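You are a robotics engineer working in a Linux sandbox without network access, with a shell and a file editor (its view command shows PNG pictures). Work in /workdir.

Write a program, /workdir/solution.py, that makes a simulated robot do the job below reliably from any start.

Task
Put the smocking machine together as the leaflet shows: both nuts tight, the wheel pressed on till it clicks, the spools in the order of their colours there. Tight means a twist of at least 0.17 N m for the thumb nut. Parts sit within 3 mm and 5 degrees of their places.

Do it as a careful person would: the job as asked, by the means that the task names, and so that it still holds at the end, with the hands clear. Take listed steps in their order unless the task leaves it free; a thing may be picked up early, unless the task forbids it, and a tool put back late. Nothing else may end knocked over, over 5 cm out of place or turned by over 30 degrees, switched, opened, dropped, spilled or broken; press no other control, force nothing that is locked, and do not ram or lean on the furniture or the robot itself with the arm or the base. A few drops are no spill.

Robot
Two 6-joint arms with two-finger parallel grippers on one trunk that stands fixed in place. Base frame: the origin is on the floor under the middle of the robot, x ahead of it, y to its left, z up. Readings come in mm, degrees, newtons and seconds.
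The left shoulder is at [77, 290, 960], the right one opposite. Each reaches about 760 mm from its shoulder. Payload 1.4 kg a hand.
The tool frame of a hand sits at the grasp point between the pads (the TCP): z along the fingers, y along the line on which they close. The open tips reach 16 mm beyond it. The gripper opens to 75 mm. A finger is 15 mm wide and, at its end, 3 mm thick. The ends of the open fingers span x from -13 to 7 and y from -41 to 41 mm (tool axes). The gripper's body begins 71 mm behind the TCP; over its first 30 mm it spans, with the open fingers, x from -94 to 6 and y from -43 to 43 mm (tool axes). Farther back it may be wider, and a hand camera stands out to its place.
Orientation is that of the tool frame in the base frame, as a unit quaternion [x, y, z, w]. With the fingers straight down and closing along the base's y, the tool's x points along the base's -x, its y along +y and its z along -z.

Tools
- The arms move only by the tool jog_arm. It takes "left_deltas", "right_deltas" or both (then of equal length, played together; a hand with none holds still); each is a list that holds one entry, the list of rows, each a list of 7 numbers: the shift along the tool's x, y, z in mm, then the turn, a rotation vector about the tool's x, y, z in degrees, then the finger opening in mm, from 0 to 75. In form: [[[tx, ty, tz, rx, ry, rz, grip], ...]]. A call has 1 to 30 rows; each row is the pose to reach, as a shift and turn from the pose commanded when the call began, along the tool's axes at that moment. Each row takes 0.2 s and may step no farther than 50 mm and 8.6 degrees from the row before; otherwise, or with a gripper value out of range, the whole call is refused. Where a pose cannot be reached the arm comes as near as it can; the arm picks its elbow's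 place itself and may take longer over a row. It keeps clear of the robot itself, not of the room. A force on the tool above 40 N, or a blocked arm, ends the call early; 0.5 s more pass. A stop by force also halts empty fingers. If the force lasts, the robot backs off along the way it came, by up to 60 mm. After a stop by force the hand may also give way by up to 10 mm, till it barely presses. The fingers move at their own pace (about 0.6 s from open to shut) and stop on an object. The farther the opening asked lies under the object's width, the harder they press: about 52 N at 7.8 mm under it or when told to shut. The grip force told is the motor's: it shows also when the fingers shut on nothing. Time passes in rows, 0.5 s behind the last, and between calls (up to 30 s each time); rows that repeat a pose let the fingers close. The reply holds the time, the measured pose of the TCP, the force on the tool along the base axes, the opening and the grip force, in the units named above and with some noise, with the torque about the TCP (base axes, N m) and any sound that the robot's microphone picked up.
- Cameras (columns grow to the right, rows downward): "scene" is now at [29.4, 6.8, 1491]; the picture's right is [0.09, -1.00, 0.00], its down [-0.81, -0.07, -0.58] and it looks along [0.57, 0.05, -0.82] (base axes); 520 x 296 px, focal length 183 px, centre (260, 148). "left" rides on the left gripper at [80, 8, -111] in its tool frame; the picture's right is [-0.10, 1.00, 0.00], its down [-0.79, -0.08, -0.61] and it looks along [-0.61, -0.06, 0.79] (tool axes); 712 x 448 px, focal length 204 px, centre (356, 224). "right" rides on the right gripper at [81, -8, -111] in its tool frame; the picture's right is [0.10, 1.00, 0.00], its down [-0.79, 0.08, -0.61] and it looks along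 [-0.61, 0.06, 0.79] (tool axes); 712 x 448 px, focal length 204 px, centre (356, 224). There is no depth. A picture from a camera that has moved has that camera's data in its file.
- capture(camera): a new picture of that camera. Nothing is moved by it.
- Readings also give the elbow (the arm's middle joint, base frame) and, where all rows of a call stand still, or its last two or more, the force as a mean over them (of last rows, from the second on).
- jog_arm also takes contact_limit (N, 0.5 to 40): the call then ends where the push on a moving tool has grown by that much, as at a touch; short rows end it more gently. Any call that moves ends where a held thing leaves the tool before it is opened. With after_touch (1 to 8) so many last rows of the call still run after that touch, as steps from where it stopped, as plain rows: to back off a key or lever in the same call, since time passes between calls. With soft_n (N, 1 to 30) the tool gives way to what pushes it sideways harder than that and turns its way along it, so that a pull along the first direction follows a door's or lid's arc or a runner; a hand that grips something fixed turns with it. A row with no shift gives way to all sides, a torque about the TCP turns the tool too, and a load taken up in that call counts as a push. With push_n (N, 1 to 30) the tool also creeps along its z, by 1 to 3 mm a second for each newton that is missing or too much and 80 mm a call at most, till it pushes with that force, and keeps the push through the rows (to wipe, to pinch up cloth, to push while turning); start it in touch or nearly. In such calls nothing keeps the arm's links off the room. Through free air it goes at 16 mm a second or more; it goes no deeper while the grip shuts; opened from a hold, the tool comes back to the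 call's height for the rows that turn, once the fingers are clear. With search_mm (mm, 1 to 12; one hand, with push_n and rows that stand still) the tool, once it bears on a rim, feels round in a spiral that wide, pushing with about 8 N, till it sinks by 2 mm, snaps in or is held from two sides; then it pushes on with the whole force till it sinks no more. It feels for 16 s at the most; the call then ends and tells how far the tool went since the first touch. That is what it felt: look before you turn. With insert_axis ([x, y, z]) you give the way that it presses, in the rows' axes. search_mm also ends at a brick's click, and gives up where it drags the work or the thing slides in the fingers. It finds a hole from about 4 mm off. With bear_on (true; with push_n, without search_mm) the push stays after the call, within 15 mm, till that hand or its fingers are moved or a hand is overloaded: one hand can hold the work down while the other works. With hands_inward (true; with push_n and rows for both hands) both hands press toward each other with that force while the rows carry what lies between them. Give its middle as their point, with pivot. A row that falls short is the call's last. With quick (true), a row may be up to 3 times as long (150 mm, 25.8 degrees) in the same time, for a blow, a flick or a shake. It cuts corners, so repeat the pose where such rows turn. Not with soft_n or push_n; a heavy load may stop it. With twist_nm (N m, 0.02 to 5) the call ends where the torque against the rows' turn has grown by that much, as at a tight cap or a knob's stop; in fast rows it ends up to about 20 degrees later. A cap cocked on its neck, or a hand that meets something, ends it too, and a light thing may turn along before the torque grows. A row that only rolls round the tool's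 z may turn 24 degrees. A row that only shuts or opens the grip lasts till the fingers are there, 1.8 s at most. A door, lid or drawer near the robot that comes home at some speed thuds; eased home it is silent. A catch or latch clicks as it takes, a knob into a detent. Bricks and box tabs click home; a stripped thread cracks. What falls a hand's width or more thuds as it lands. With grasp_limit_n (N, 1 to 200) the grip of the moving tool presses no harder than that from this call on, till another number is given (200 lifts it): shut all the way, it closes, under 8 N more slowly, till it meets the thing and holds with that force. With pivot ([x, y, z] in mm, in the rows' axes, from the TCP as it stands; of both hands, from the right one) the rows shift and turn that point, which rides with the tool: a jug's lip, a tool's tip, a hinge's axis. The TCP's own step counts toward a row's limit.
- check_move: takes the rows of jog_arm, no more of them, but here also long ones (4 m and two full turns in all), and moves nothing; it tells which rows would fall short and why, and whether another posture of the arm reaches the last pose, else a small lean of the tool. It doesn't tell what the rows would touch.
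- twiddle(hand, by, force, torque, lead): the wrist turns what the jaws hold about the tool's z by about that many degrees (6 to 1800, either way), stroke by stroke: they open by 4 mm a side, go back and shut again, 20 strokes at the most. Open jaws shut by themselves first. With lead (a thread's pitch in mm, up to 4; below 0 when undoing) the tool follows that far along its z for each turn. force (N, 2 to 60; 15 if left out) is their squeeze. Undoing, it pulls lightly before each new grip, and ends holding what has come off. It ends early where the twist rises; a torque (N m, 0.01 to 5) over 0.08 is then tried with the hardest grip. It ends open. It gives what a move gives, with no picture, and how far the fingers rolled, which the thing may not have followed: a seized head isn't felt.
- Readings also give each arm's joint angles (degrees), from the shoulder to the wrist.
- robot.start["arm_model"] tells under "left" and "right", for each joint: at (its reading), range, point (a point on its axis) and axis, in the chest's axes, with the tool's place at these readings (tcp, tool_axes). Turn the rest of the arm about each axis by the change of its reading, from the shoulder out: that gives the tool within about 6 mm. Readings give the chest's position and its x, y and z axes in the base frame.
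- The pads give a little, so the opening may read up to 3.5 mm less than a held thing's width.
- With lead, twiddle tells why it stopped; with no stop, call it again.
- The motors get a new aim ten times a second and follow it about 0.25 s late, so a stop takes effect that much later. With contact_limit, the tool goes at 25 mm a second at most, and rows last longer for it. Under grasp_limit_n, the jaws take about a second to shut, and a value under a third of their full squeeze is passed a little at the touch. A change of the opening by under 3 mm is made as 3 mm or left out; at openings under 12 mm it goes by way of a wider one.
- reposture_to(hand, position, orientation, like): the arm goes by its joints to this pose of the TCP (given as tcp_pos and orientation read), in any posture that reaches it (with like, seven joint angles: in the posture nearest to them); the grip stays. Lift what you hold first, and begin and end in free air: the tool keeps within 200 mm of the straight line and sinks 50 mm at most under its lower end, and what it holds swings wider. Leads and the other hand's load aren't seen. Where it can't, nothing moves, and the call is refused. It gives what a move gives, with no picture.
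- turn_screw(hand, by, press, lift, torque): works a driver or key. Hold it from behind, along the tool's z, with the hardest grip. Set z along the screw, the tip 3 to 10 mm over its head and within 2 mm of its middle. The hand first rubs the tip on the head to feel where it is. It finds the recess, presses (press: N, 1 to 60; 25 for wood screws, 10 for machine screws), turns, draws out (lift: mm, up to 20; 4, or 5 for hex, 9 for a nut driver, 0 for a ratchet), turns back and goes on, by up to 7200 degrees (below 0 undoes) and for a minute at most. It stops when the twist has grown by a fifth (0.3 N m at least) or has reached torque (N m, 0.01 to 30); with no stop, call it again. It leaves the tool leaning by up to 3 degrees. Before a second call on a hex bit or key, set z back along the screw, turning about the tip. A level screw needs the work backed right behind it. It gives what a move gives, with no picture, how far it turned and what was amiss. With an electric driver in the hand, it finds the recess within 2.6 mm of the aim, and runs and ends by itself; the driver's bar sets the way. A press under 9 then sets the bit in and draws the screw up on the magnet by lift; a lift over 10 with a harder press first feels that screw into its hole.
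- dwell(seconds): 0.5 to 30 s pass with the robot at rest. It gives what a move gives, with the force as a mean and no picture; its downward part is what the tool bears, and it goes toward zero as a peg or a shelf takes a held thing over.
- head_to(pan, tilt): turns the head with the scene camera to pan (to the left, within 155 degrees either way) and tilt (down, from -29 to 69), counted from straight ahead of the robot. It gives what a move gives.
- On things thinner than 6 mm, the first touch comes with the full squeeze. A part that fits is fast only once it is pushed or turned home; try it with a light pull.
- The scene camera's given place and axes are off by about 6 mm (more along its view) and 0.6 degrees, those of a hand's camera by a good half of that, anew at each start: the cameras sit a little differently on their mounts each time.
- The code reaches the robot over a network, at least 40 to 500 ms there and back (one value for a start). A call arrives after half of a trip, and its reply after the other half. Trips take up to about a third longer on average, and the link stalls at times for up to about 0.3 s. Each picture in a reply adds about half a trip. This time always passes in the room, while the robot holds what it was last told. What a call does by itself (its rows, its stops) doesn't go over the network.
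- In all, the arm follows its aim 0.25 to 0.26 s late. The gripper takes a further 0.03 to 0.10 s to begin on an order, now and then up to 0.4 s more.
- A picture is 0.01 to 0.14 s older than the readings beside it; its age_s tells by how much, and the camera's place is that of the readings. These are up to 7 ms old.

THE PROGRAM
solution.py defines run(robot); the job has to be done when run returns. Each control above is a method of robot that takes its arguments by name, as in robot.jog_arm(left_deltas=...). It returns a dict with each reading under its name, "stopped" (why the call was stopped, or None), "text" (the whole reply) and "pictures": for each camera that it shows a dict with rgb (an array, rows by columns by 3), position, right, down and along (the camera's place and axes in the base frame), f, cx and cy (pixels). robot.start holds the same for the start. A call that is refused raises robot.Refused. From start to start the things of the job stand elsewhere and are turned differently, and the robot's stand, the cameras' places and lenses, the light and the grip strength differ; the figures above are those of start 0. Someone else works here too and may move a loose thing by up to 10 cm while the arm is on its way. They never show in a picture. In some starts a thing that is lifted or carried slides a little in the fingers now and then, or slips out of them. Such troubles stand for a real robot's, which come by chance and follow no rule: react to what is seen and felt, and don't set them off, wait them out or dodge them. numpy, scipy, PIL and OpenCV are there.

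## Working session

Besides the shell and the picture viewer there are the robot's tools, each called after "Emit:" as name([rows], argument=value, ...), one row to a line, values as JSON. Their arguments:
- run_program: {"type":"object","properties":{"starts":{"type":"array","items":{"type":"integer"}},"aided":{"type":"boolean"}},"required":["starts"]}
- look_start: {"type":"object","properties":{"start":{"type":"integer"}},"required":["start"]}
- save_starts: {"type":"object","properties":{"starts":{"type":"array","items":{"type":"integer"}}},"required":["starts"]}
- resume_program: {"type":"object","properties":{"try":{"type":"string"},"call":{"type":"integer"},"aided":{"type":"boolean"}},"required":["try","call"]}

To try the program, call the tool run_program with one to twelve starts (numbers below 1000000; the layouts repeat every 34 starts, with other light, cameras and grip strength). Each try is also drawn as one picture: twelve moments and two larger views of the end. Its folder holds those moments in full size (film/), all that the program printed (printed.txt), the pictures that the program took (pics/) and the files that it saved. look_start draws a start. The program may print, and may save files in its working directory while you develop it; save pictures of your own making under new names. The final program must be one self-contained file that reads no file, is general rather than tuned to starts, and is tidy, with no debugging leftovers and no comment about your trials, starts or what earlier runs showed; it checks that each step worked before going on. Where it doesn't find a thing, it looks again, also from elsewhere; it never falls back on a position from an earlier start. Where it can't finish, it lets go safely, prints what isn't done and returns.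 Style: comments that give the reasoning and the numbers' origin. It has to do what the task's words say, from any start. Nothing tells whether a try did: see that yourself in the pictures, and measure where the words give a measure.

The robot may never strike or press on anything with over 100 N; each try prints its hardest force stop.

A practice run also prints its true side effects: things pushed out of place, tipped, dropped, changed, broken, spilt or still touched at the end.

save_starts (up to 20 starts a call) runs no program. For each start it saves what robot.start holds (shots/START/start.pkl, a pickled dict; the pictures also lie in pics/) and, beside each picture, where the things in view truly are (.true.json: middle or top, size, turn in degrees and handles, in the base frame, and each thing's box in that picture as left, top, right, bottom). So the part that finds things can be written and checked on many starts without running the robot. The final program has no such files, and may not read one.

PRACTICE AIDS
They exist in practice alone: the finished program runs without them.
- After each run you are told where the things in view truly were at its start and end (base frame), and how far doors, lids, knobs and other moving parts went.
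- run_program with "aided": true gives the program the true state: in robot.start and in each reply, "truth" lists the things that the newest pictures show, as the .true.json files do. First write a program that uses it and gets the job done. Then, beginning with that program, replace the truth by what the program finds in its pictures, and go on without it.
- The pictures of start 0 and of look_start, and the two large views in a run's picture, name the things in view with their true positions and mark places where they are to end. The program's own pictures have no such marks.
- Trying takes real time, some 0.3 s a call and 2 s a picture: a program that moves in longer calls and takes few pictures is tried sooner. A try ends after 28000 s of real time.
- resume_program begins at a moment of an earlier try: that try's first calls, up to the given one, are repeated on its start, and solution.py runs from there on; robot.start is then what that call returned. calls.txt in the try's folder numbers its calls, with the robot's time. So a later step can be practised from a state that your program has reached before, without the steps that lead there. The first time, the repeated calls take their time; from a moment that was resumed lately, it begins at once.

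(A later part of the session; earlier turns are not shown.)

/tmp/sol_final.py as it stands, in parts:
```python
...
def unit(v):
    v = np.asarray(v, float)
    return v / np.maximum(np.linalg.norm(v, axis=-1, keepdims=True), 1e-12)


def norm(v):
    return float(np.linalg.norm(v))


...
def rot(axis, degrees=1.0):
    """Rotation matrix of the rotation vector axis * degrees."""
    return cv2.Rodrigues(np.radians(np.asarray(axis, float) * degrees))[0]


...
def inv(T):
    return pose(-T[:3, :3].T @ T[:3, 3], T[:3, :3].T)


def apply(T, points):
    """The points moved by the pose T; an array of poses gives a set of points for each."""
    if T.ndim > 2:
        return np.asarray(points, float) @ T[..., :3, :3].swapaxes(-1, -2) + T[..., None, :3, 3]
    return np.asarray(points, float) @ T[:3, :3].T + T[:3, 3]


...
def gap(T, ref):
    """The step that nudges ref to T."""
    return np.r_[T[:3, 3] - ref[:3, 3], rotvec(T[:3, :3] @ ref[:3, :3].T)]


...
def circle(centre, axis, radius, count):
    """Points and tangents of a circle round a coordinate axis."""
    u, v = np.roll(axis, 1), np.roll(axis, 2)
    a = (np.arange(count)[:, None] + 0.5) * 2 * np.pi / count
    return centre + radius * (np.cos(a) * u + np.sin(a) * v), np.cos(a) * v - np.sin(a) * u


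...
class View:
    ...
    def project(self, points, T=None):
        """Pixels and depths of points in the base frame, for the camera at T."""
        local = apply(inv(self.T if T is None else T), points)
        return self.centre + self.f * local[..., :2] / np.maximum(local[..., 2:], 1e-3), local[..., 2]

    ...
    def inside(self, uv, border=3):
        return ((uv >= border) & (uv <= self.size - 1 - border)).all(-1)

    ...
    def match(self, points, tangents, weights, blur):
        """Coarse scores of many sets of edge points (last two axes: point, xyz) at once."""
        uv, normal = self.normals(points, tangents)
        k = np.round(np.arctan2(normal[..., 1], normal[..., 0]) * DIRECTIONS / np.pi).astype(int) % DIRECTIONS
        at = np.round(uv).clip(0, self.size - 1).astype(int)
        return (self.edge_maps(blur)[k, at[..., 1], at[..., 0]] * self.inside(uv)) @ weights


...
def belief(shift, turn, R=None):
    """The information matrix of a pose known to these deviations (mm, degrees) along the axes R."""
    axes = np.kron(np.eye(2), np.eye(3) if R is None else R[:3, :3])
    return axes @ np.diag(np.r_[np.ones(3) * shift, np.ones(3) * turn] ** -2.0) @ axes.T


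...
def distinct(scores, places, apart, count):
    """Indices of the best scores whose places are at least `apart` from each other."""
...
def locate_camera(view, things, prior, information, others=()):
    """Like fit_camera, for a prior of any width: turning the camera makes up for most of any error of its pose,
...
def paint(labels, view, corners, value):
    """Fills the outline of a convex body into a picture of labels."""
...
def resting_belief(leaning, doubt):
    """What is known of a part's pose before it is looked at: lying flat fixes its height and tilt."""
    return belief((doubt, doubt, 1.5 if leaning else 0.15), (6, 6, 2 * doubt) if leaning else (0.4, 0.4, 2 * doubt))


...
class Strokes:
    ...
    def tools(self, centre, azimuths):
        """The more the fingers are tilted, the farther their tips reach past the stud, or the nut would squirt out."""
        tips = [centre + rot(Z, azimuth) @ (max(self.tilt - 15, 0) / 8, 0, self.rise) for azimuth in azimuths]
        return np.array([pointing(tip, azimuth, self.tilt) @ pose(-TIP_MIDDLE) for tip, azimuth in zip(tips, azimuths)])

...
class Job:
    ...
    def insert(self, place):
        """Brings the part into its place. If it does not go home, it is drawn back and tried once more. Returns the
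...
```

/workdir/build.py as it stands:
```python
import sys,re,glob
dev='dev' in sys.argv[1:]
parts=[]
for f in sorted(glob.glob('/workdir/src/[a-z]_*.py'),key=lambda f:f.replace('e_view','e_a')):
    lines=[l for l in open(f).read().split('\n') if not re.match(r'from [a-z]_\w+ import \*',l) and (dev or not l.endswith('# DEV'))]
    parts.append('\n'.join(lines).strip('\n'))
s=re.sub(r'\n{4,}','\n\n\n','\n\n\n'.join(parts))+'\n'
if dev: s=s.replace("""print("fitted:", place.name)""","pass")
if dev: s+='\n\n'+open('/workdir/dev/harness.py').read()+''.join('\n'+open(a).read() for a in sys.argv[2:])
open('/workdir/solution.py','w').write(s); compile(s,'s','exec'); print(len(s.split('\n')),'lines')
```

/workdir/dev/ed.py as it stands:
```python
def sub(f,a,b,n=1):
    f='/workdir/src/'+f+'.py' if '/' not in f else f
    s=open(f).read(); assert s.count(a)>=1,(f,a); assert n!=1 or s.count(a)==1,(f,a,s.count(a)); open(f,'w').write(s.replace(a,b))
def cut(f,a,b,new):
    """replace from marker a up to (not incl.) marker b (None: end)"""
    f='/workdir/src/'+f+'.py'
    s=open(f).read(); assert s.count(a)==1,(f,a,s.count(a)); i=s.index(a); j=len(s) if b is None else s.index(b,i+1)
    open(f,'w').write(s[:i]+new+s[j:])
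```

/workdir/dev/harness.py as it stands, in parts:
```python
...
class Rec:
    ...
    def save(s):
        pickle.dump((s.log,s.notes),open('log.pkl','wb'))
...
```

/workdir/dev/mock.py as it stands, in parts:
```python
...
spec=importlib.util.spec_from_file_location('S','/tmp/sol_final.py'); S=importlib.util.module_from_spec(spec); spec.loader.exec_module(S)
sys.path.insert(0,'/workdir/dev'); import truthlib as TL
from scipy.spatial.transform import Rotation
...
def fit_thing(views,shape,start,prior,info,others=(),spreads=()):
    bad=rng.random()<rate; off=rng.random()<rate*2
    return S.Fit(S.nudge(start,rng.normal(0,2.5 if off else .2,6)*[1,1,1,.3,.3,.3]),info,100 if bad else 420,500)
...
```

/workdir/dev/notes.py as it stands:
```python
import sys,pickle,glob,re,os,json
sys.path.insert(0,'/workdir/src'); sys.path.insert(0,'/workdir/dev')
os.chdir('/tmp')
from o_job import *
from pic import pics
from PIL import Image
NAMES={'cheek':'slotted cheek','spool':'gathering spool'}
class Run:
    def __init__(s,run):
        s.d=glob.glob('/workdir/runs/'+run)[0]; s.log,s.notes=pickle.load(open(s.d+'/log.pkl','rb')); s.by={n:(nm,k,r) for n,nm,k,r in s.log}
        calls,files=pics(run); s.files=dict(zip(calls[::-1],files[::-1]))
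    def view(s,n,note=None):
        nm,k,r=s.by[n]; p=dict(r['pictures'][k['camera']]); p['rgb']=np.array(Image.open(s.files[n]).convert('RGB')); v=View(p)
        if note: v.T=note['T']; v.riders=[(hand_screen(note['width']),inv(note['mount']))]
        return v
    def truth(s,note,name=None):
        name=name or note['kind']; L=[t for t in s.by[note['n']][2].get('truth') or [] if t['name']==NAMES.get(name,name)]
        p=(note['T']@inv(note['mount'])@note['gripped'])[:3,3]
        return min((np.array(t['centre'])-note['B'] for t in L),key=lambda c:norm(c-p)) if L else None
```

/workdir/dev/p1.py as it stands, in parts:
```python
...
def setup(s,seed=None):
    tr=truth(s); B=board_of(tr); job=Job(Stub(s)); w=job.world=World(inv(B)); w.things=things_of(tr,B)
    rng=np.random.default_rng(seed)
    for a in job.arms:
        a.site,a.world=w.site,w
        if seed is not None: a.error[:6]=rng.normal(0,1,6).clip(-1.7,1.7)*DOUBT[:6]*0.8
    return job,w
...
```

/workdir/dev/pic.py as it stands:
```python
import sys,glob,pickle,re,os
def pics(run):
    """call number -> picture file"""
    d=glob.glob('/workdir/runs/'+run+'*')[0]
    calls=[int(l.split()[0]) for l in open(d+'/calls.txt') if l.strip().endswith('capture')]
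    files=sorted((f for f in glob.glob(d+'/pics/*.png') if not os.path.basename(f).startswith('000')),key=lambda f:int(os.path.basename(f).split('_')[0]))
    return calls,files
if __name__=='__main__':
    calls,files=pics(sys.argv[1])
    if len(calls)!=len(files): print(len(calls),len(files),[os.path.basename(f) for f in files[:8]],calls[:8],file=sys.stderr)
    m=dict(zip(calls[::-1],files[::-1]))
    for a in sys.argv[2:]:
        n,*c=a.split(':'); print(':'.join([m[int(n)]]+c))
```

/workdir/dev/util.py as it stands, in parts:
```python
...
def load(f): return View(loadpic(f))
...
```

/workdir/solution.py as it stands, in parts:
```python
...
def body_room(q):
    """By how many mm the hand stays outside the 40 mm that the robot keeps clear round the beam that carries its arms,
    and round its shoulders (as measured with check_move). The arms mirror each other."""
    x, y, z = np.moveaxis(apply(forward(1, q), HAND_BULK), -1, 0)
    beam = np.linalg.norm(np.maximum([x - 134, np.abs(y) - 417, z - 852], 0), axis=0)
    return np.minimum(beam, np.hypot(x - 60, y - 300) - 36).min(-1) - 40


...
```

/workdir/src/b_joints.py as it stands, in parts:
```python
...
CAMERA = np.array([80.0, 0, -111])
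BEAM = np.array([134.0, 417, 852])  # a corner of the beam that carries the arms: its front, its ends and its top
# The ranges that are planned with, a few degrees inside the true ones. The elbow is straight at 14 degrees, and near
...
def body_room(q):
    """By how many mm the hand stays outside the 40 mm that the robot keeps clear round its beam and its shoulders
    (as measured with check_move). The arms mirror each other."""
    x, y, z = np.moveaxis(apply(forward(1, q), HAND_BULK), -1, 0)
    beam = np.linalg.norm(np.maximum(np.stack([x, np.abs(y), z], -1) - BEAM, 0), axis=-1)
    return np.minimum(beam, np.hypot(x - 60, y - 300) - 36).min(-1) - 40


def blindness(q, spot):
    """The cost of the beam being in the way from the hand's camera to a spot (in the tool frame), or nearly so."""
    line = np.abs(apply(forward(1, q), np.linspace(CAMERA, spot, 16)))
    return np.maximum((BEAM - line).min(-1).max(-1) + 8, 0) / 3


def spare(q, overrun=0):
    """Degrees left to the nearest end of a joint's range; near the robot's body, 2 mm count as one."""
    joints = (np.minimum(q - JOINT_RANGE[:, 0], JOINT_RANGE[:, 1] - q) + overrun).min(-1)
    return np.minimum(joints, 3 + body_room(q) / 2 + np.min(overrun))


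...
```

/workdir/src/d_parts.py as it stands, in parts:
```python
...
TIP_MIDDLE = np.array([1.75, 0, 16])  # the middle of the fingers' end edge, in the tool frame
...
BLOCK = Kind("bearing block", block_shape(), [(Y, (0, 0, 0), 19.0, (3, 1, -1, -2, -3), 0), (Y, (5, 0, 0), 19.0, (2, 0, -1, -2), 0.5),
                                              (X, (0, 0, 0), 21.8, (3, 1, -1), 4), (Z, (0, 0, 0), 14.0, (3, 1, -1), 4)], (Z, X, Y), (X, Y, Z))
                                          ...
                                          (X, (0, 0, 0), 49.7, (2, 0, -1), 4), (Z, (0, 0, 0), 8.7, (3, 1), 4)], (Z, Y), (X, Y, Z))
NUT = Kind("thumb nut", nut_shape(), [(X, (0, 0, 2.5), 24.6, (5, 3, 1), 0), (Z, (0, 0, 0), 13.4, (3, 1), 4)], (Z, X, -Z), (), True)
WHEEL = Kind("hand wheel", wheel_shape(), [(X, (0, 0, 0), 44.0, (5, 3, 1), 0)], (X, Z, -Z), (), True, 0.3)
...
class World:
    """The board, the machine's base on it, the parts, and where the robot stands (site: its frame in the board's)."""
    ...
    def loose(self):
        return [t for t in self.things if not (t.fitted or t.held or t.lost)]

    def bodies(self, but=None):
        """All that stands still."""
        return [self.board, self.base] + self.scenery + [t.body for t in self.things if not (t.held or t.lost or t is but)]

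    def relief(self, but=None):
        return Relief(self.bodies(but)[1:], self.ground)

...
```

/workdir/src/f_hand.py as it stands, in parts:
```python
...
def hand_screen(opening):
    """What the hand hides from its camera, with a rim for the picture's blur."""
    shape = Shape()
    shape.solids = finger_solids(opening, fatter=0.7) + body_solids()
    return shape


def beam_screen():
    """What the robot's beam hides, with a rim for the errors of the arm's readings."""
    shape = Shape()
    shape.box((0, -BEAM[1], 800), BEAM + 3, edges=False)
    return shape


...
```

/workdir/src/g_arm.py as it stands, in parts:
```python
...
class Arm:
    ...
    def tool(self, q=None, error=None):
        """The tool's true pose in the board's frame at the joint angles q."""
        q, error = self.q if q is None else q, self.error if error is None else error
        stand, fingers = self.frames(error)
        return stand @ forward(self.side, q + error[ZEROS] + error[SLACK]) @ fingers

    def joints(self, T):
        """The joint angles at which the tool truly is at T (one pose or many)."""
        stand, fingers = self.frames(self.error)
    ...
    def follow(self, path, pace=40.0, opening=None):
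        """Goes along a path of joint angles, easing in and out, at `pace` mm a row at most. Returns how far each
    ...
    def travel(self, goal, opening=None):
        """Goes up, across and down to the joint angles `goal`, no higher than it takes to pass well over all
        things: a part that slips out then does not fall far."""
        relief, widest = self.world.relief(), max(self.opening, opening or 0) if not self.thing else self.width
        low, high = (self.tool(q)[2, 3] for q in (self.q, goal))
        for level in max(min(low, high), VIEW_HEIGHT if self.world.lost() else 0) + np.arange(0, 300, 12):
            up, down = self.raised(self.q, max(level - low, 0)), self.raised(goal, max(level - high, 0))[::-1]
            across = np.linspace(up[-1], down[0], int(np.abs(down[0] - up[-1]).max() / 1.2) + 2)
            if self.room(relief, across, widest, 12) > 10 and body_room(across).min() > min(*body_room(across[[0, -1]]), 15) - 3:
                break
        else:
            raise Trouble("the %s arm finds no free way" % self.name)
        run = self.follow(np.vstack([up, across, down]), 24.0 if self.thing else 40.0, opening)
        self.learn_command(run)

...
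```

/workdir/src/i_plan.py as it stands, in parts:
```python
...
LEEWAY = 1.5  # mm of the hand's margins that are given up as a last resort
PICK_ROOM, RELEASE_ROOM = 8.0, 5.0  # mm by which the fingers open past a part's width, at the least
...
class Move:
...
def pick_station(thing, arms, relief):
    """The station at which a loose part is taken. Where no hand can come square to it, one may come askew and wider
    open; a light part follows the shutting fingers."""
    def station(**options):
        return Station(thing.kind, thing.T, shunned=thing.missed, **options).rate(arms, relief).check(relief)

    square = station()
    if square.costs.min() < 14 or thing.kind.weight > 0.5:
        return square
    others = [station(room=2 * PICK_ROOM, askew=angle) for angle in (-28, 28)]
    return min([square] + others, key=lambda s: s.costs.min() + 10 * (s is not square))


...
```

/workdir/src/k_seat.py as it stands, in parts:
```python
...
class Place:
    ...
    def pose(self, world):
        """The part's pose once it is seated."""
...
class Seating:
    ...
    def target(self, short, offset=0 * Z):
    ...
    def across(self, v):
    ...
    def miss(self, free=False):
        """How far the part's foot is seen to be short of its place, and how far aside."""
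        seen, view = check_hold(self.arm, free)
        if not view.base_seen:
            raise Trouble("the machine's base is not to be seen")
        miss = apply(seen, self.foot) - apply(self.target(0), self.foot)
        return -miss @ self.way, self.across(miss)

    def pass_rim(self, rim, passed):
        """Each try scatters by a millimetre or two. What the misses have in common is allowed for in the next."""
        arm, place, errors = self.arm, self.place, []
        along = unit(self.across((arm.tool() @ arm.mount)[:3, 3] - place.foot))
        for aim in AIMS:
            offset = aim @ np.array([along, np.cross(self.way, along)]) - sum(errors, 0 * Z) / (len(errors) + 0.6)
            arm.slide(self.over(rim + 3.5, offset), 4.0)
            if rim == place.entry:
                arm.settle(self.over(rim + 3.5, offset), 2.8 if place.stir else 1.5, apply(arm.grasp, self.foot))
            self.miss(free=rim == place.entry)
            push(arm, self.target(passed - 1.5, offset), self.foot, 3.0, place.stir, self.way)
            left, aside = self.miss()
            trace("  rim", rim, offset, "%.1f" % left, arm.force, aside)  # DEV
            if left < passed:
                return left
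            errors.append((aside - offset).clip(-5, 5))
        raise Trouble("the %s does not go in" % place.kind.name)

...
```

```bash
cd /workdir; export OMP_NUM_THREADS=1; cat > /tmp/e.py <<'EOF'
import sys; sys.path.insert(0,'/workdir/dev')
from ed import *
sub('g_arm','''        run = self.follow(np.vstack([up, across, down]), 24.0''','''        if opening not in (None, self.opening) and level > low + 3:  # down here the fingers may have no room to move
            self.follow(up)
            up = up[-1:]
        run = self.follow(np.vstack([up, across, down]), 24.0''')
sub('d_parts','24.6, (5, 3, 1), 0)','24.6, (5, 3, 1, -0.5), 0)')
sub('i_plan','''    others = [station(room=2 * PICK_ROOM, askew=angle) for angle in (-28, 28)]
''','''    others = [station(room=2 * PICK_ROOM, askew=angle) for angle in (-28, 28)] + [station(leeway=2 * LEEWAY)]
''')
sub('k_seat','''        miss = apply(seen, self.foot) - apply(self.target(0), self.foot)
        return -miss @ self.way, self.across(miss)
''','''        miss = apply(seen, self.foot) - apply(self.target(0), self.foot)
        return -miss @ self.way, self.across(miss)

    def beside(self, left, aside):
        """Whether a nut that is seen so has sunk beside its stud, where it gets 3 mm lower than on it. One view tells
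        little of distance, so a miss along the line of sight counts less."""
        ray = unit(self.place.foot - (self.arm.tool() @ self.arm.mount)[:3, 3])
        miss = aside + Z * min(left - self.place.short, 0)
        return self.place.kind is NUT and norm(miss - 0.45 * ray * (miss @ ray)) > 2.4
''')
sub('k_seat','''            if left < passed:
                return left
''','''            if left < passed and not self.beside(left, aside):
                return left
''')
EOF
python /tmp/e.py; grep -n "=====\|TROUBLE\|AGAIN\|!!\|weak\|found\|hanging\|rim\|SLID" runs/033_start205/trace.txt | awk '/DONE right thumb/{p=1} /===== thumb/{c++} c>=2' | cut -c1-210 | head -24
```

```text
507:===== thumb nut [-198.08 -271.09  750.37] left 12.9 to [ 41.65  85.01 835.49] call 353
515:TROUBLE left thumb nut row 4 (row 4: the arm would meet the robot's body; short by 4.0 mm and 1.0 degrees) 361 903.7
526:===== retake top roller [ 25.04   2.63 812.99] right 0.5 call 370
563:===== thumb nut [-194.54 -270.86  746.51] right 36.5 to [ -10.  -250.   761.4] call 392
586:===== thumb nut [ -15.98 -245.2   761.42] right 6.1 to [ 41.65  85.01 835.49] call 413
607:  hold 0.53 70 alt 0.74 99 [ 0.4 -0.7  0.3 -4.2 -2.2  0. ] SLID [ 0.4 -0.7  0.3 -4.2 -2.2  0. ] 23.7 [ 3.3  3.3 -4.4] #428 T(-1.3 1.0 -0.9)
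611:AGAIN left thumb nut the thumb nut has slid too far in the fingers 432
615:AGAIN left thumb nut the thumb nut has slid too far in the fingers 434
616:TROUBLE left thumb nut the thumb nut has slid too far in the fingers 434 1083.4
643:===== thumb nut [ -11.24 -247.35  761.39] right 6.8 to [ 41.76  84.92 835.48] call 455
671:  rim 8.7 [0. 0. 0.] 6.3 [-4.3 -4.1  2.6] [0.23 1.16 0.  ]
676:TROUBLE left thumb nut row 1 (row 1: the arm can't take that pose from this posture; short by 0.0 mm and 3.0 degrees) 476 1199.6
819:!! call 567 None stopped in row 5 (left hand): the torque grew by the amount asked; the commanded pose is now the measured one
827:!! call 572 None stopped in row 5 (left hand): the torque grew by the amount asked; the commanded pose is now the measured one
840:===== retake top roller [ 25.24   2.65 812.96] right 0.5 call 584
877:===== hand wheel [-123.84 -319.43  772.82] right 2.6 to [  24.73 -109.79  786.96] call 613
899:  rim 10 [0. 0. 0.] 2.8 [-5.2 -0.4 -0.2] [-0.2   0.   -0.25]
916:!! call 643 snap None
952:===== spool [-129.98  200.5   764.16] left 0.0 to [-46.33  80.29 779.97] call 668
978:  rim 22 [0. 0. 0.] 16.0 [-1.2  0.7 -0.9] [-1.32 -0.56  0.  ]
992:===== spool [-60.16 427.44 754.68] left 0.0 to [-46.85  40.4  779.98] call 692
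1015:  rim 22 [0. 0. 0.] 14.6 [-2.2  1.6 -1.2] [-0.23  0.49  0.  ]
1029:===== spool [-16.13 171.26 763.8 ] left 0.0 to [-46.63   0.08 779.98] call 716
1056:  rim 22 [0. 0. 0.] 13.7 [ 0.8 -1.3 -2.1] [-0.48  0.75  0.  ]
```

```bash
cd /workdir; export OMP_NUM_THREADS=1; sed -n 507,516p runs/033_start205/trace.txt | cut -c1-170; sed -n 671,678p runs/033_start205/trace.txt | cut -c1-170; python - <<'EOF'
import pickle,sys
sys.path.insert(0,'/workdir/src')
from b_joints import *
log,notes=pickle.load(open('/workdir/runs/033_start205/log.pkl','rb'))
for n,nm,k,r in log:
    if n in (356,357,359,360,361) and 'left_tcp_pos' in r:
        q=np.delete(np.array(r['left_joint angles']),2); print(n,r['left_tcp_pos'],q,'room %.1f'%body_room(q),'spare %.1f'%spare(q))
    if n in (472,473,474,475,476) and 'right_tcp_pos' in r:
        q=np.delete(np.array(r['right_joint angles']),2); print(n,r['right_tcp_pos'],q,'spare %.1f'%spare(q),[ (a,b) for a,b in r.items() if 'reach' in a])
EOF
echo; grep -n "=====\|TROUBLE\|AGAIN\|!!\|weak\|found\|hanging\|rim\|SLID" runs/033_start236/trace.txt | awk '/===== top strap/{c++} c>=2' | cut -c1-190 | head -22
```

```text
===== thumb nut [-198.08 -271.09  750.37] left 12.9 to [ 41.65  85.01 835.49] call 353
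look left 0.85 625 0.85 625 [ 0.44 -0.29 -0.67 -0.01 -0.17  0.13]
  flip 0.59 0.55
sight thumb nut 0.59 101 [ 1.83 -0.14 -2.8   5.03 -3.94  5.35] #357 T(-2.7 0.2 2.4)
  miss [ 1.44  2.12 -2.31]
  miss [ 1.88  0.63 -2.18]
look left 0.81 754 0.81 754 [ 1.16  0.13 -1.2   0.12 -0.28  0.22]
sight thumb nut 0.68 125 [ 1.71  0.37 -1.07  6.01 -0.56  0.74] #360 T(-4.5 -0.1 3.5)
TROUBLE left thumb nut row 4 (row 4: the arm would meet the robot's body; short by 4.0 mm and 1.0 degrees) 361 903.7
  base 0.65 1129 [-0.03  0.07  0.02] [ 0.01  0.12 -0.05]
  rim 8.7 [0. 0. 0.] 6.3 [-4.3 -4.1  2.6] [0.23 1.16 0.  ]
  base 0.65 1065 [0.2  0.1  0.08] [ 0.04  0.58 -0.14]
look right 0.73 392 0.67 1471 [-0.49  0.28 -0.23 -0.04  0.15  0.02]
  hold 0.67 90 [ 0.1 -0.   0.3 -0.1 -0.   0. ] 23.1 [1.  0.6 5.7] #475 T(0.1 0.3 0.3)
  seat 6.3 [1.  0.6 5.7]
TROUBLE left thumb nut row 1 (row 1: the arm can't take that pose from this posture; short by 0.0 mm and 3.0 degrees) 476 1199.6
  base 0.66 1198 [ 0.27 -0.49  0.12] [ 0.11 -0.01 -0.1 ]
look left 0.80 1768 0.73 2940 [-0.4   0.18  0.25  0.02  0.03  0.07]
356 [260.7, -253.2, 780.4] [64.1 59.7 68.4 25.5 84.1 94.3] room 24.5 spare 15.3
359 [263.8, -258.7, 773.4] [66.6 62.4 62.1 31.6 92.9 98.6] room 9.2 spare 7.6
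361 [264.1, -258.2, 771.6] [66.5 62.7 61.9 31.8 92.9 98.6] room 8.0 spare 7.0
472 [497.2, 84.5, 856.8] [ 37.3  42.1  91.5  -7.5  72.1 -13.5] spare 53.5 []
474 [498.0, 83.1, 855.9] [ 37.1  42.2  91.7  -7.7  72.1 -13.4] spare 53.7 []
476 [498.3, 84.2, 857.8] [ 37.1  42.   91.6  -7.9  72.  -13.4] spare 53.6 [('right hand out of reach, approached as far as the arm can', "row 1 (row 1: the arm can't take that pose from this posture; short by 0.0 mm and 3.0 degrees)")]

399:===== top strap [-152.5     1.92  753.47] right 2.3 to [ 26.36 -84.8  824.26] call 309
428:  rim 17.5 [0. 0. 0.] 6.6 [-2.6 -1.8 -2.8] [-0.26 -1.09  0.  ]
435:  rim 7.7 [0. 0. 0.] -0.1 [8.4 4.5 1.1] [-0.29 -0.08  0.  ]
444:===== top strap [-177.54  414.71  750.1 ] left 2.4 to [ 25.11  85.29 824.26] call 338
468:  rim 17.5 [0. 0. 0.] 14.5 [ 1.9 -1.5  4.6] [2.15 0.27 0.  ]
475:  rim 7.7 [0. 0. 0.] 11.3 [-2.1  1.   9.4] [ 3.05 -0.82  0.  ]
482:  rim 7.7 [-1.91  0.51  0.  ] 10.1 [-9.7  4.4  5.6] [-0.26 -0.18  0.  ]
489:  rim 7.7 [-1.81  0.58  0.  ] 7.5 [-10.3   4.1   3.1] [-2.9   0.67  0.  ]
496:  rim 7.7 [-2.3   0.46  0.  ] 7.3 [-8.9  4.7  5.4] [-2.95  0.43  0.  ]
503:  rim 7.7 [0.65 0.25 0.  ] 10.2 [-10.    4.7   9.3] [0.08 0.63 0.  ]
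510:  rim 7.7 [-0.36  1.49  0.  ] 9.8 [-1.1  0.1 10.8] [-0.62  1.81  0.  ]
517:  rim 7.7 [-0.39 -1.18  0.  ] 10.1 [-5.8  2.4  8.7] [-0.57  0.45  0.  ]
524:  rim 7.7 [-2.85  0.02  0.  ] 6.0 [-5.7  2.7  3.9] [-2.91 -0.25  0.  ]
531:  rim 7.7 [ 2.38 -0.2   0.  ] 10.2 [-5.7  2.1  8.7] [ 0.28 -0.05  0.  ]
532:AGAIN left top strap the top strap does not go in 393
535:  hold 0.49 70 alt 0.69 105 [  0.7  -0.1   4.1  -0.  -12.7  -0.1] SLID [  0.7  -0.1   4.1  -0.  -12.7  -0.1] 13.8 [-8.3  4.5 -1.1] #396 T(1.2 0.2 1.3)
536:AGAIN left top strap the top strap has slid too far in the fingers 396
537:TROUBLE left top strap the top strap has slid too far in the fingers 396 1027.4
539:  hold 0.57 85 alt 0.79 120 [ 0.4 -0.   1.9 -0.  -6.5  0. ] SLID [ 0.4 -0.   1.9 -0.  -6.5  0. ] 13.8 [ 0.5 -0.1  2. ] #400 T(1.3 0.0 -0.4)
558:===== top strap [-98.09 359.84 753.47] left 2.3 to [ 26.29  84.31 824.25] call 413
581:  rim 17.5 [0. 0. 0.] 6.6 [-2.3  1.8 -2.2] [-1.1  -0.19  0.  ]
588:  rim 7.7 [0. 0. 0.] 0.4 [-4.4  2.4 -0.9] [-1.16 -0.29  0.  ]
```

```bash
cd /workdir; export OMP_NUM_THREADS=1; awk '/===== top strap/{c++} c>=2' runs/033_start225/trace.txt | grep  "=====\|TROUBLE\|AGAIN\|!!\|weak\|found\|hanging\|rim\|SLID\|width\|sight" | cut -c1-150 | head -34; echo; grep -B12 -A3 "did not get hold" runs/033_start219/trace.txt | grep -v "^look\|  base"| cut -c1-150
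```

```text
===== top strap [-208.15  250.    747.16] left 49.5 to [-100.   360.   756.3] call 286
sight top strap 0.76 216 [ 0.66  0.1   0.07 -0.12  0.29 -0.11] #289 T(-1.5 -0.1 -0.2)
sight top strap 0.74 213 [ 0.02 -0.08  0.06 -0.11  0.34 -0.08] #291 T(-1.5 -0.0 -0.3)
sight top strap 0.75 231 [ 0.08  0.02  0.05 -0.17  0.23 -0.35] #294 T(-1.6 -0.0 -0.3)
  width 48.9 49.7 [-1.51  0.72  2.34]
!! call 299 None stopped in row 12 (left hand): the held thing left the tool; the commanded pose is now the measured one
TROUBLE left top strap stopped in row 12 (left hand): the held thing left the tool; the commanded pose is now the measured one 299 727.5
found top strap [-152.48  328.69  756.33] [-0.  1.  0.] False 130 0.81 0.74
===== top strap [-152.48  328.69  756.33] left 29.5 to [-100.    360.    753.45] call 316
sight top strap 0.82 252 [ 0.72 -0.77  0.12  0.13  0.02 -0.6 ] #318 T(-0.2 1.1 -0.4)
sight top strap 0.81 253 [-0.17  0.03  0.23 -0.07 -0.02  0.34] #320 T(-0.1 1.1 -0.7)
sight top strap 0.74 228 [-0.19  0.28  0.14  0.18  0.02  0.03] #324 T(0.1 0.8 -0.8)
  width 54.2 49.7 [2.04 0.17 1.  ]
TROUBLE left top strap the fingers did not get hold of the top strap 326 796.5
found top strap [-149.83  330.46  756.41] [-0.01  1.    0.01] False 124 0.80 0.74
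===== top strap [-149.83  330.46  756.41] left 39.5 to [-100.    360.    753.45] call 342
sight top strap 0.82 248 [ 0.76 -0.84  0.24 -0.01  0.03 -0.76] #344 T(-0.9 0.4 -0.7)
sight top strap 0.81 252 [-0.21  0.28  0.11 -0.08 -0.21  0.02] #346 T(-0.7 0.1 -0.8)
sight top strap 0.77 238 [ 0.16  0.12 -0.01  0.21  0.03 -0.04] #351 T(-0.9 -0.0 -0.8)
  width 54.2 49.7 [ 6.99 -1.22 -6.7 ]
TROUBLE left top strap the fingers did not get hold of the top strap 353 867.4
found thumb nut [ -53.99 -209.09  755.7 ] [-0.   -0.02  1.  ] False 74 0.71 0.97
found spool [ 60.19 163.92 763.86] [ 0.01 -0.    1.  ] False 136 0.82 0.91
found spool [ 19.96 360.07 763.85] [ 0.   -0.01  1.  ] False 126 0.78 0.75
found top strap [-149.67  330.49  756.37] [-0.    1.    0.01] False 125 0.80 0.73
found spool [-129.9   149.9   763.93] [0.   0.01 1.  ] False 143 0.78 0.77
found spool [ -6.36 441.81 754.85] [-0.01 -0.    1.  ] False 117 0.77 0.45
found spool [-17.81 491.31 754.92] [-0.02  0.    1.  ] False 114 0.74 0.44
found thumb nut [ -47.87 -412.82  752.22] [ 1. -0. -0.] False 83 0.71 0.90
===== top strap [-149.67  330.49  756.37] left 40.7 to [ 25.06  85.35 824.21] call 388
sight top strap 0.78 183 [ 0.26 -0.53 -0.05 -0.81 -0.65  0.33] #391 T(-0.6 0.0 -0.3)
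sight top strap 0.79 162 [-0.15  0.12 -0.06 -0.29 -0.27 -0.11] #393 T(-0.4 -0.1 -0.3)
sight top strap 0.80 170 [ 0.06 -0.02 -0.07 -0.12 -0.16 -0.1 ] #397 T(-0.5 -0.1 -0.2)
  width 48.9 49.7 [-1.87  0.88  0.97]

===== bearing block [-137.    336.03  756.19] left 11.1 to [-160.    60.   756.1] call 158
sight bearing block 0.69 203 [ 3.77  1.14 -0.04 -0.22  0.    0.29] #161 T(-3.8 -1.2 -0.2)
  miss [ 1.16 -1.1   1.01]
sight bearing block 0.67 204 [-0.03  0.07 -0.06 -0.19 -0.08 -0.34] #163 T(-3.8 -1.2 -0.1)
  miss [-0.05 -0.77 -1.27]
  miss [-0.76  0.91 -1.51]
  miss [-0.22  1.05 -0.3 ]
sight bearing block 0.64 222 [ 0.18  0.06 -0.07 -0.12 -0.15  0.86] #167 T(-3.9 -1.3 -0.0)
  width 23.7 19.0 [ 4.9   1.27 -2.81]
TROUBLE right bearing block the fingers did not get hold of the bearing block 169 442.0
```

```bash
cd /workdir; export OMP_NUM_THREADS=1; cat > dev/n4.py <<'EOF'
from notes import *
def located(R,n,arm):
    v=R.view(n); nt=next(x for x in R.notes if x['arm']==arm); site=pose(-nt['B']); w=World(site)
    width=[r[arm+'_gripper_width'] for m,_,_,r in R.log if m<=n and arm+'_gripper_width' in r][-1]
    v.riders=[(hand_screen(width),inv(nt['mount']))]
    f=locate_camera(v,[w.board],site@v.told,belief(12,4)); v.T=f.T; return v,w,f,nt
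if __name__=='__main__':
    R=Run('033_start219'); v,w,f,nt=located(R,161,'left'); print(f.share)
    t=[t for t in R.by[161][2]['truth'] if t['name']=='bearing block']; t=min(t,key=lambda t:norm(t['centre']-nt['B']-[-137,336,756])); print(t['centre']-nt['B'],t['yaw'],t['tilt'])
    for yaw in (0,90):
      T=pose((-137,336.03,756.19),rot(Z,t['yaw']+yaw))
      for sp in ((2,1.4,1,.8),(5,3.5,2.5,1.5,1,.8)):
        g=fit_thing([v],BLOCK.shape,T,T,resting_belief(False,3),w.bodies(),sp); print(yaw,sp,'%.2f %d'%(g.share,g.found),gap(g.T,T).round(1))
    # beam overlay
    ims=[]
    for run,n in (('033_start214',256),('033_start230',310),('033_start230',312),('033_start221',432)):
        R=Run(run); n=min(R.files,key=lambda m:abs(m-n)); v=R.view(n); lab=np.zeros(v.size[::-1],np.uint8); paint(lab,v,beam_screen().solids[0].corners,1)
        im=v.rgb.copy(); im[cv2.morphologyEx(lab,cv2.MORPH_GRADIENT,np.ones((3,3)))>0]=(0,255,255); ims.append(im[::2,::2])
    Image.fromarray(np.hstack(ims)).save('/tmp/a.png')
EOF
cd dev; python n4.py
```

```text
0.780265150197031
[-137.  336.  756.] -125.0 0
0 (2, 1.4, 1, 0.8) 0.35 110 [ 0.8 -0.3 -0.   0.1  0.1 -7. ]
0 (5, 3.5, 2.5, 1.5, 1, 0.8) 0.36 109 [ 3.4  2.1 -0.   0.2  0.1 -4.6]
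90 (2, 1.4, 1, 0.8) 0.48 143 [ 2.3 -0.4 -0.  -0.2 -0.   5.3]
90 (5, 3.5, 2.5, 1.5, 1, 0.8) 0.68 199 [ 3.5  1.4 -0.1 -0.2 -0.1  0.7]
```

```bash
cd /workdir; export OMP_NUM_THREADS=1; python v.py /tmp/b.png 1 runs/033_start219/dbg_016{1,3,7}.jpg c=3; grep -n -A14 "def block_shape" src/d_parts.py; grep "found bearing" runs/033_start219/trace.txt; awk '/===== bearing block/{c++} c==2' runs/033_start219/trace.txt | grep "=====\|sight\|width" | cut -c1-140; python - <<'EOF'
import pickle
log,notes=pickle.load(open('/workdir/runs/033_start219/log.pkl','rb'))
for n,nm,k,r in log:
    if n in (20,161,167,168,169,175) and r.get('truth'): print(n,[(t['centre'],t['yaw'],t['tilt'],t.get('size')) for t in r['truth'] if t['name']=='bearing block'])
EOF
```

```text
85:def block_shape():
86-    s = Shape(0.7)
87-    s.box((-10.9, 7, -7), (10.9, 9.4, 7))
88-    s.box((-10.9, -9.4, -7), (10.9, -7, 7))
89-    s.box((-5.8, -7, -7), (5.8, 7, 7))
90-    return s
91-
92-
93-def strap_shape():
94-    s = Shape(0.7)
95-    s.box((-24.85, -7.2, -4.35), (24.85, 7.2, 4.35))
96-    for x, z in itertools.product((STUD_X, -STUD_X), (4.35, -4.35)):
97-        s.rim((x, 0, z), Z, 3.5)
98-    return s
99-
found bearing block [-137.    336.03  756.19] [ 0.   -0.01  1.  ] False 107 0.70 0.88
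found bearing block [ 29.95 394.99 756.14] [ 0. -0.  1.] False 96 0.69 0.48
found bearing block [-134.72  338.71  756.17] [-0.   -0.01  1.  ] False 93 0.67 0.64
===== bearing block [-134.72  338.71  756.17] left 15.1 to [-160.    60.   756.1] call 185
sight bearing block 0.73 215 [-0.23 -0.58 -0.02  0.19 -0.07  0.01] #187 T(-0.1 0.9 -0.1)
sight bearing block 0.74 237 [ 0.05 -0.05  0.01  0.15 -0.01 -0.1 ] #189 T(-0.1 0.9 -0.2)
sight bearing block 0.69 228 [-0.19 -0.03 -0.04  0.24 -0.13  0.17] #194 T(0.1 1.0 -0.1)
  width 21.1 21.8 [-1.99 -0.2  -0.29]
sight bearing block 0.62 176 [-0.45  0.05 -0.02 -0.17 -0.14 -0.85] #205 T(0.3 -0.4 -0.1)
20 [([540.0, 345.0, 756.0], 33.0, 0, [19.0, 22.0, 14.0]), ([373.0, 286.0, 756.0], -125.0, 0, [19.0, 22.0, 14.0])]
161 [([540.0, 345.0, 756.0], 33.0, 0, [19.0, 22.0, 14.0]), ([373.0, 286.0, 756.0], -125.0, 0, [19.0, 22.0, 14.0])]
167 [([540.0, 345.0, 756.0], 33.0, 0, [19.0, 22.0, 14.0]), ([373.0, 286.0, 756.0], -125.0, 0, [19.0, 22.0, 14.0])]
168 [([540.0, 345.0, 756.0], 33.0, 0, [19.0, 22.0, 14.0]), ([375.0, 289.0, 757.0], -124.0, 0, [19.0, 22.0, 14.0])]
169 [([540.0, 345.0, 756.0], 33.0, 0, [19.0, 22.0, 14.0]), ([375.0, 289.0, 756.0], -124.0, 0, [19.0, 22.0, 14.0])]
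175 [([540.0, 345.0, 756.0], 33.0, 0, [19.0, 22.0, 14.0])]
```

View /tmp/b.png

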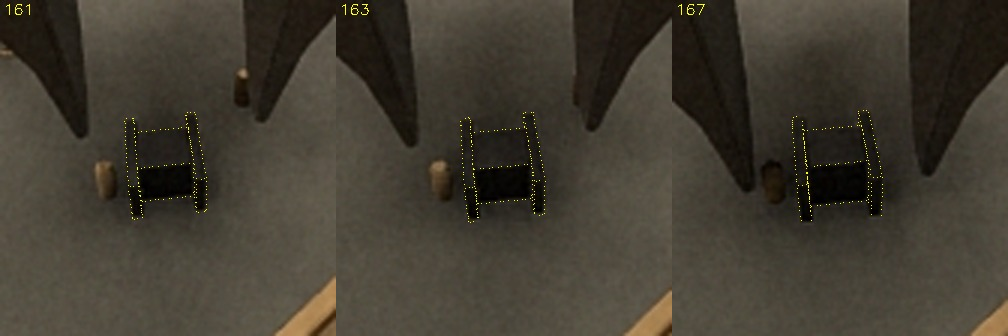

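View /tmp/a.png

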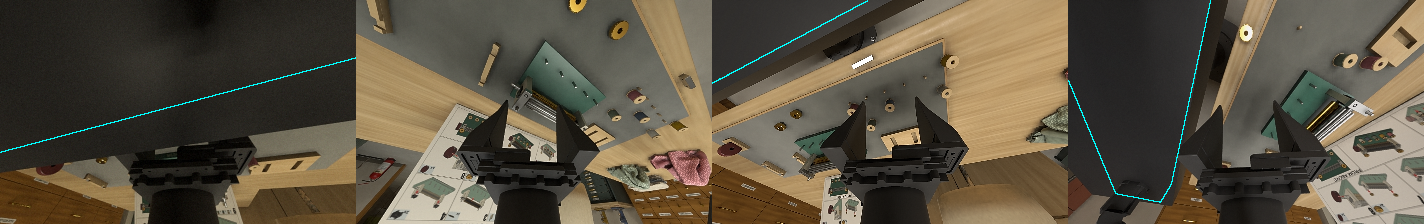

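```bash
cd /workdir/dev; export OMP_NUM_THREADS=1; cat > n5.py <<'EOF'
from n4 import *
ims=[]
for run,fn in (('033_start230','310_left'),('033_start230','312_left'),('033_start230',312),('033_start221',432)):
    R=Run(run); n=[m for m,f in R.files.items() if fn in f][0] if isinstance(fn,str) else min(R.files,key=lambda m:abs(m-fn))
    v,w,f,nt=located(R,n,R.by[n][1]['camera']); print(n,'%.2f'%f.share,apply(inv(w.site),v.T[:3,3]).round(),v.told[:3,3].round())
    im=v.rgb.copy()
    for x,z,c in ((134,852,(0,255,255)),(134,805,(255,0,255)),(150,852,(255,255,0)),(150,805,(0,255,0))):
        P=apply(w.site,np.c_[np.full(200,x),np.linspace(-417,417,200),np.full(200,z)]); uv,d=v.project(P)
        for p in uv[(d>5)&v.inside(uv)]: cv2.circle(im,tuple(int(a) for a in p),1,c,-1)
    ims.append((255*(im/255)**.6).astype(np.uint8))
Image.fromarray(np.vstack([np.hstack(ims[:2]),np.hstack(ims[2:])])).save('/tmp/a.png')
EOF
python n5.py
```

```text
272 0.78 [149. 232. 908.] [150. 231. 906.]
274 0.78 [147. 233. 901.] [148. 232. 900.]
312 0.84 [195. 297. 994.] [198. 296. 991.]
433 0.84 [208. 136. 990.] [210. 135. 995.]
```

View /tmp/a.png

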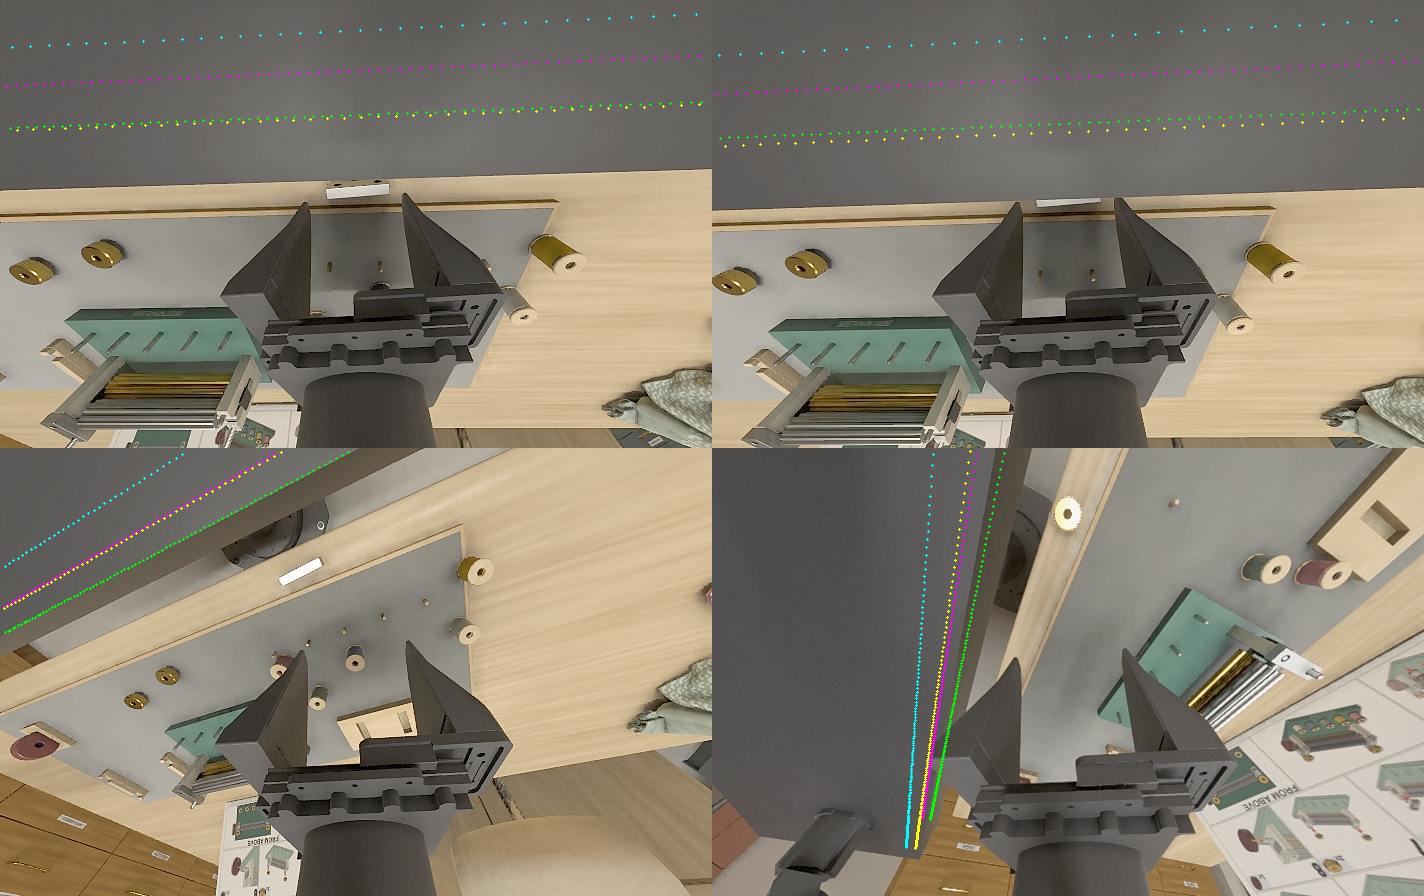

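```bash
cd /workdir/dev; export OMP_NUM_THREADS=1; cat > n5.py <<'EOF'
from n4 import *
V=[]
for run,fn in (('033_start230','310_left'),('033_start230','312_left'),('033_start230',312),('033_start221',432),('033_start221','432_left'),('033_start214',270),('033_start214',274)):
    R=Run(run); n=[m for m,f in R.files.items() if fn in f][0] if isinstance(fn,str) else min(R.files,key=lambda m:abs(m-fn))
    v,w,f,nt=located(R,n,R.by[n][1]['camera']); print(n,'%.2f'%f.share,apply(inv(w.site),v.T[:3,3]).round())
    if f.share>.6: V.append((v,w))
xs=np.arange(130,200,1.); zs=np.arange(780,900,1.); S=np.zeros((len(xs),len(zs))); ys=np.linspace(-400,400,160)
for v,w in V:
    s=np.zeros_like(S)
    for i,x in enumerate(xs):
        P=apply(w.site,np.stack(np.broadcast_arrays(x,ys[None],zs[:,None]),-1)); uv,d=v.project(P); ok=v.inside(uv)&(d>5)
        s[i]=v.match(P,np.broadcast_to(Y,P.shape),np.ones(len(ys)),3)/np.maximum(ok.sum(1),10)
    S+=np.clip(s/s.max(),0,1)
G=np.stack(np.meshgrid(xs,zs,indexing='ij'),-1).reshape(-1,2)
for k in distinct(S.ravel(),G,12,5): print(G[k],S.ravel()[k].round(2))
EOF
python n5.py
```

```text
272 0.78 [149. 232. 908.]
274 0.78 [147. 233. 901.]
312 0.84 [195. 297. 994.]
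433 0.84 [208. 136. 990.]
383 0.70 [143. 167. 904.]
270 0.87 [ 311. -110.  976.]
274 0.88 [187. -25. 974.]
[163. 859.] 5.21
[186. 823.] 4.88
[181. 834.] 3.38
[172. 850.] 3.36
[166. 871.] 3.32
```

```bash
cd /workdir; export OMP_NUM_THREADS=1; cat > /tmp/e.py <<'EOF'
import sys; sys.path.insert(0,'/workdir/dev')
from ed import *
sub('b_joints','BEAM = np.array([134.0, 417, 852])  # a corner of the beam that carries the arms: its front, its ends and its top','BEAM = np.array([163.0, 450, 859])  # the front, the ends and the top of the beam that carries the arms, as the cameras show it')
sub('b_joints','''    """By how many mm the hand stays outside the 40 mm that the robot keeps clear round its beam and its shoulders
    (as measured with check_move). The arms mirror each other."""''','''    """By how many mm the hand stays outside the space that the robot keeps clear round its beam and its shoulders
    (as measured with check_move). The arms mirror each other."""''')
sub('b_joints','''    beam = np.linalg.norm(np.maximum(np.stack([x, np.abs(y), z], -1) - BEAM, 0), axis=-1)
''','''    beam = np.linalg.norm(np.maximum([x - 134, np.abs(y) - 417, z - 852], 0), axis=0)
''')
EOF
python /tmp/e.py; cd dev; cat > p6.py <<'EOF'
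from p5 import *
for s in map(int,sys.argv[1:]):
    job,w=setup(s,s); 
    for th in w.loose():
        if apply(inv(w.site),th.T[:3,3])[0]<250 and th.kind is not WHEEL:
            st=pick_station(th,job.arms,w.relief(but=th)); k=np.unravel_index(st.costs.argmin(),st.costs.shape); T=st.tools[k[1:]]; a=job.arms[k[0]]; q=a.joints(T)
            print(s,th.kind.name,apply(inv(w.site),th.T[:3,3]).round(),th.T[2,:3].round(1),a.name,'cost %.1f blind %.1f room %.0f'%(st.costs.min(),blindness(q,TIP_MIDDLE),body_room(q)),'z',T[:3,2].round(2),'y',T[:3,1].round(2),'eye',apply(inv(w.site)@T,CAMERA).round(),flush=True)
EOF
(python p6.py 10 17 26 > /tmp/o1 & python p6.py 5 16 29 31 > /tmp/o2; wait); cat /tmp/o1 /tmp/o2
```

```text
10 top strap [191.  -7. 744.] [0. 0. 1.] right cost 4.5 blind 0.0 room 16 z [-0.34  0.06 -0.94] y [0.17 0.98 0.  ] eye [162.  -2. 891.]
10 thumb nut [ 234. -115.  756.] [0. 0. 1.] right cost 0.3 blind 0.0 room 29 z [-0.06  0.06 -1.  ] y [0.69 0.72 0.  ] eye [186. -68. 887.]
17 thumb nut [197. 154. 747.] [0. 0. 1.] right cost 2.2 blind 0.0 room 17 z [-0.39  0.17 -0.91] y [0.39 0.92 0.  ] eye [181. 161. 898.]
26 top strap [203. 230. 747.] [0. 1. 0.] left cost 3.7 blind 0.0 room 14 z [-0.26 -0.01 -0.97] y [-0.05  1.    0.  ] eye [161. 228. 891.]
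5 top strap [228. 280. 753.] [0. 0. 1.] left cost 0.6 blind 0.0 room 38 z [-0.23 -0.11 -0.97] y [-0.42  0.91  0.  ] eye [189. 262. 896.]
5 thumb nut [221. -21. 756.] [0. 0. 1.] right cost 0.3 blind 0.0 room 30 z [-0.15  0.09 -0.98] y [0.52 0.86 0.  ] eye [173.   8. 892.]
16 top strap [240. 327. 753.] [0. 0. 1.] left cost 0.1 blind 0.0 room 40 z [-0.05  0.07 -1.  ] y [0.79 0.62 0.  ] eye [199. 380. 884.]
31 top strap [249. -75. 753.] [0. 0. 1.] right cost 0.2 blind 0.0 room 33 z [-0.09 -0.   -1.  ] y [-0.03  1.    0.  ] eye [182. -77. 884.]
31 thumb nut [ 230. -268.  756.] [0. 0. 1.] right cost 0.2 blind 0.0 room 38 z [-0.16  0.07 -0.98] y [0.37 0.93 0.  ] eye [ 178. -247.  892.]
```

```bash
cd /workdir; export OMP_NUM_THREADS=1; python build.py && cp solution.py /tmp/sol_final.py && python build.py dev; cd /tmp; (timeout 550 python /workdir/dev/mock.py 10 1 0.03 > /tmp/m1 2>&1 & timeout 550 python /workdir/dev/mock.py 15 2 0.0 > /tmp/m2 2>&1; wait); tail -5 /tmp/m1 | cut -c1-200; tail -4 /tmp/m2 | cut -c1-200
```

```text
2705 lines
2826 lines
spool 4 from the left: force
fitted: spool 4 from the left
fitted: spool 5 from the left
the machine is put together
calls 1130 165s
right thumb nut: the thumb nut does not go in
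giving up: the thumb nut does not go in
not done: right thumb nut, left thumb nut, hand wheel, spool 1 from the left, spool 2 from the left, spool 3 from the left, spool 4 from the left, spool 5 from the left
calls 1328 184s
```

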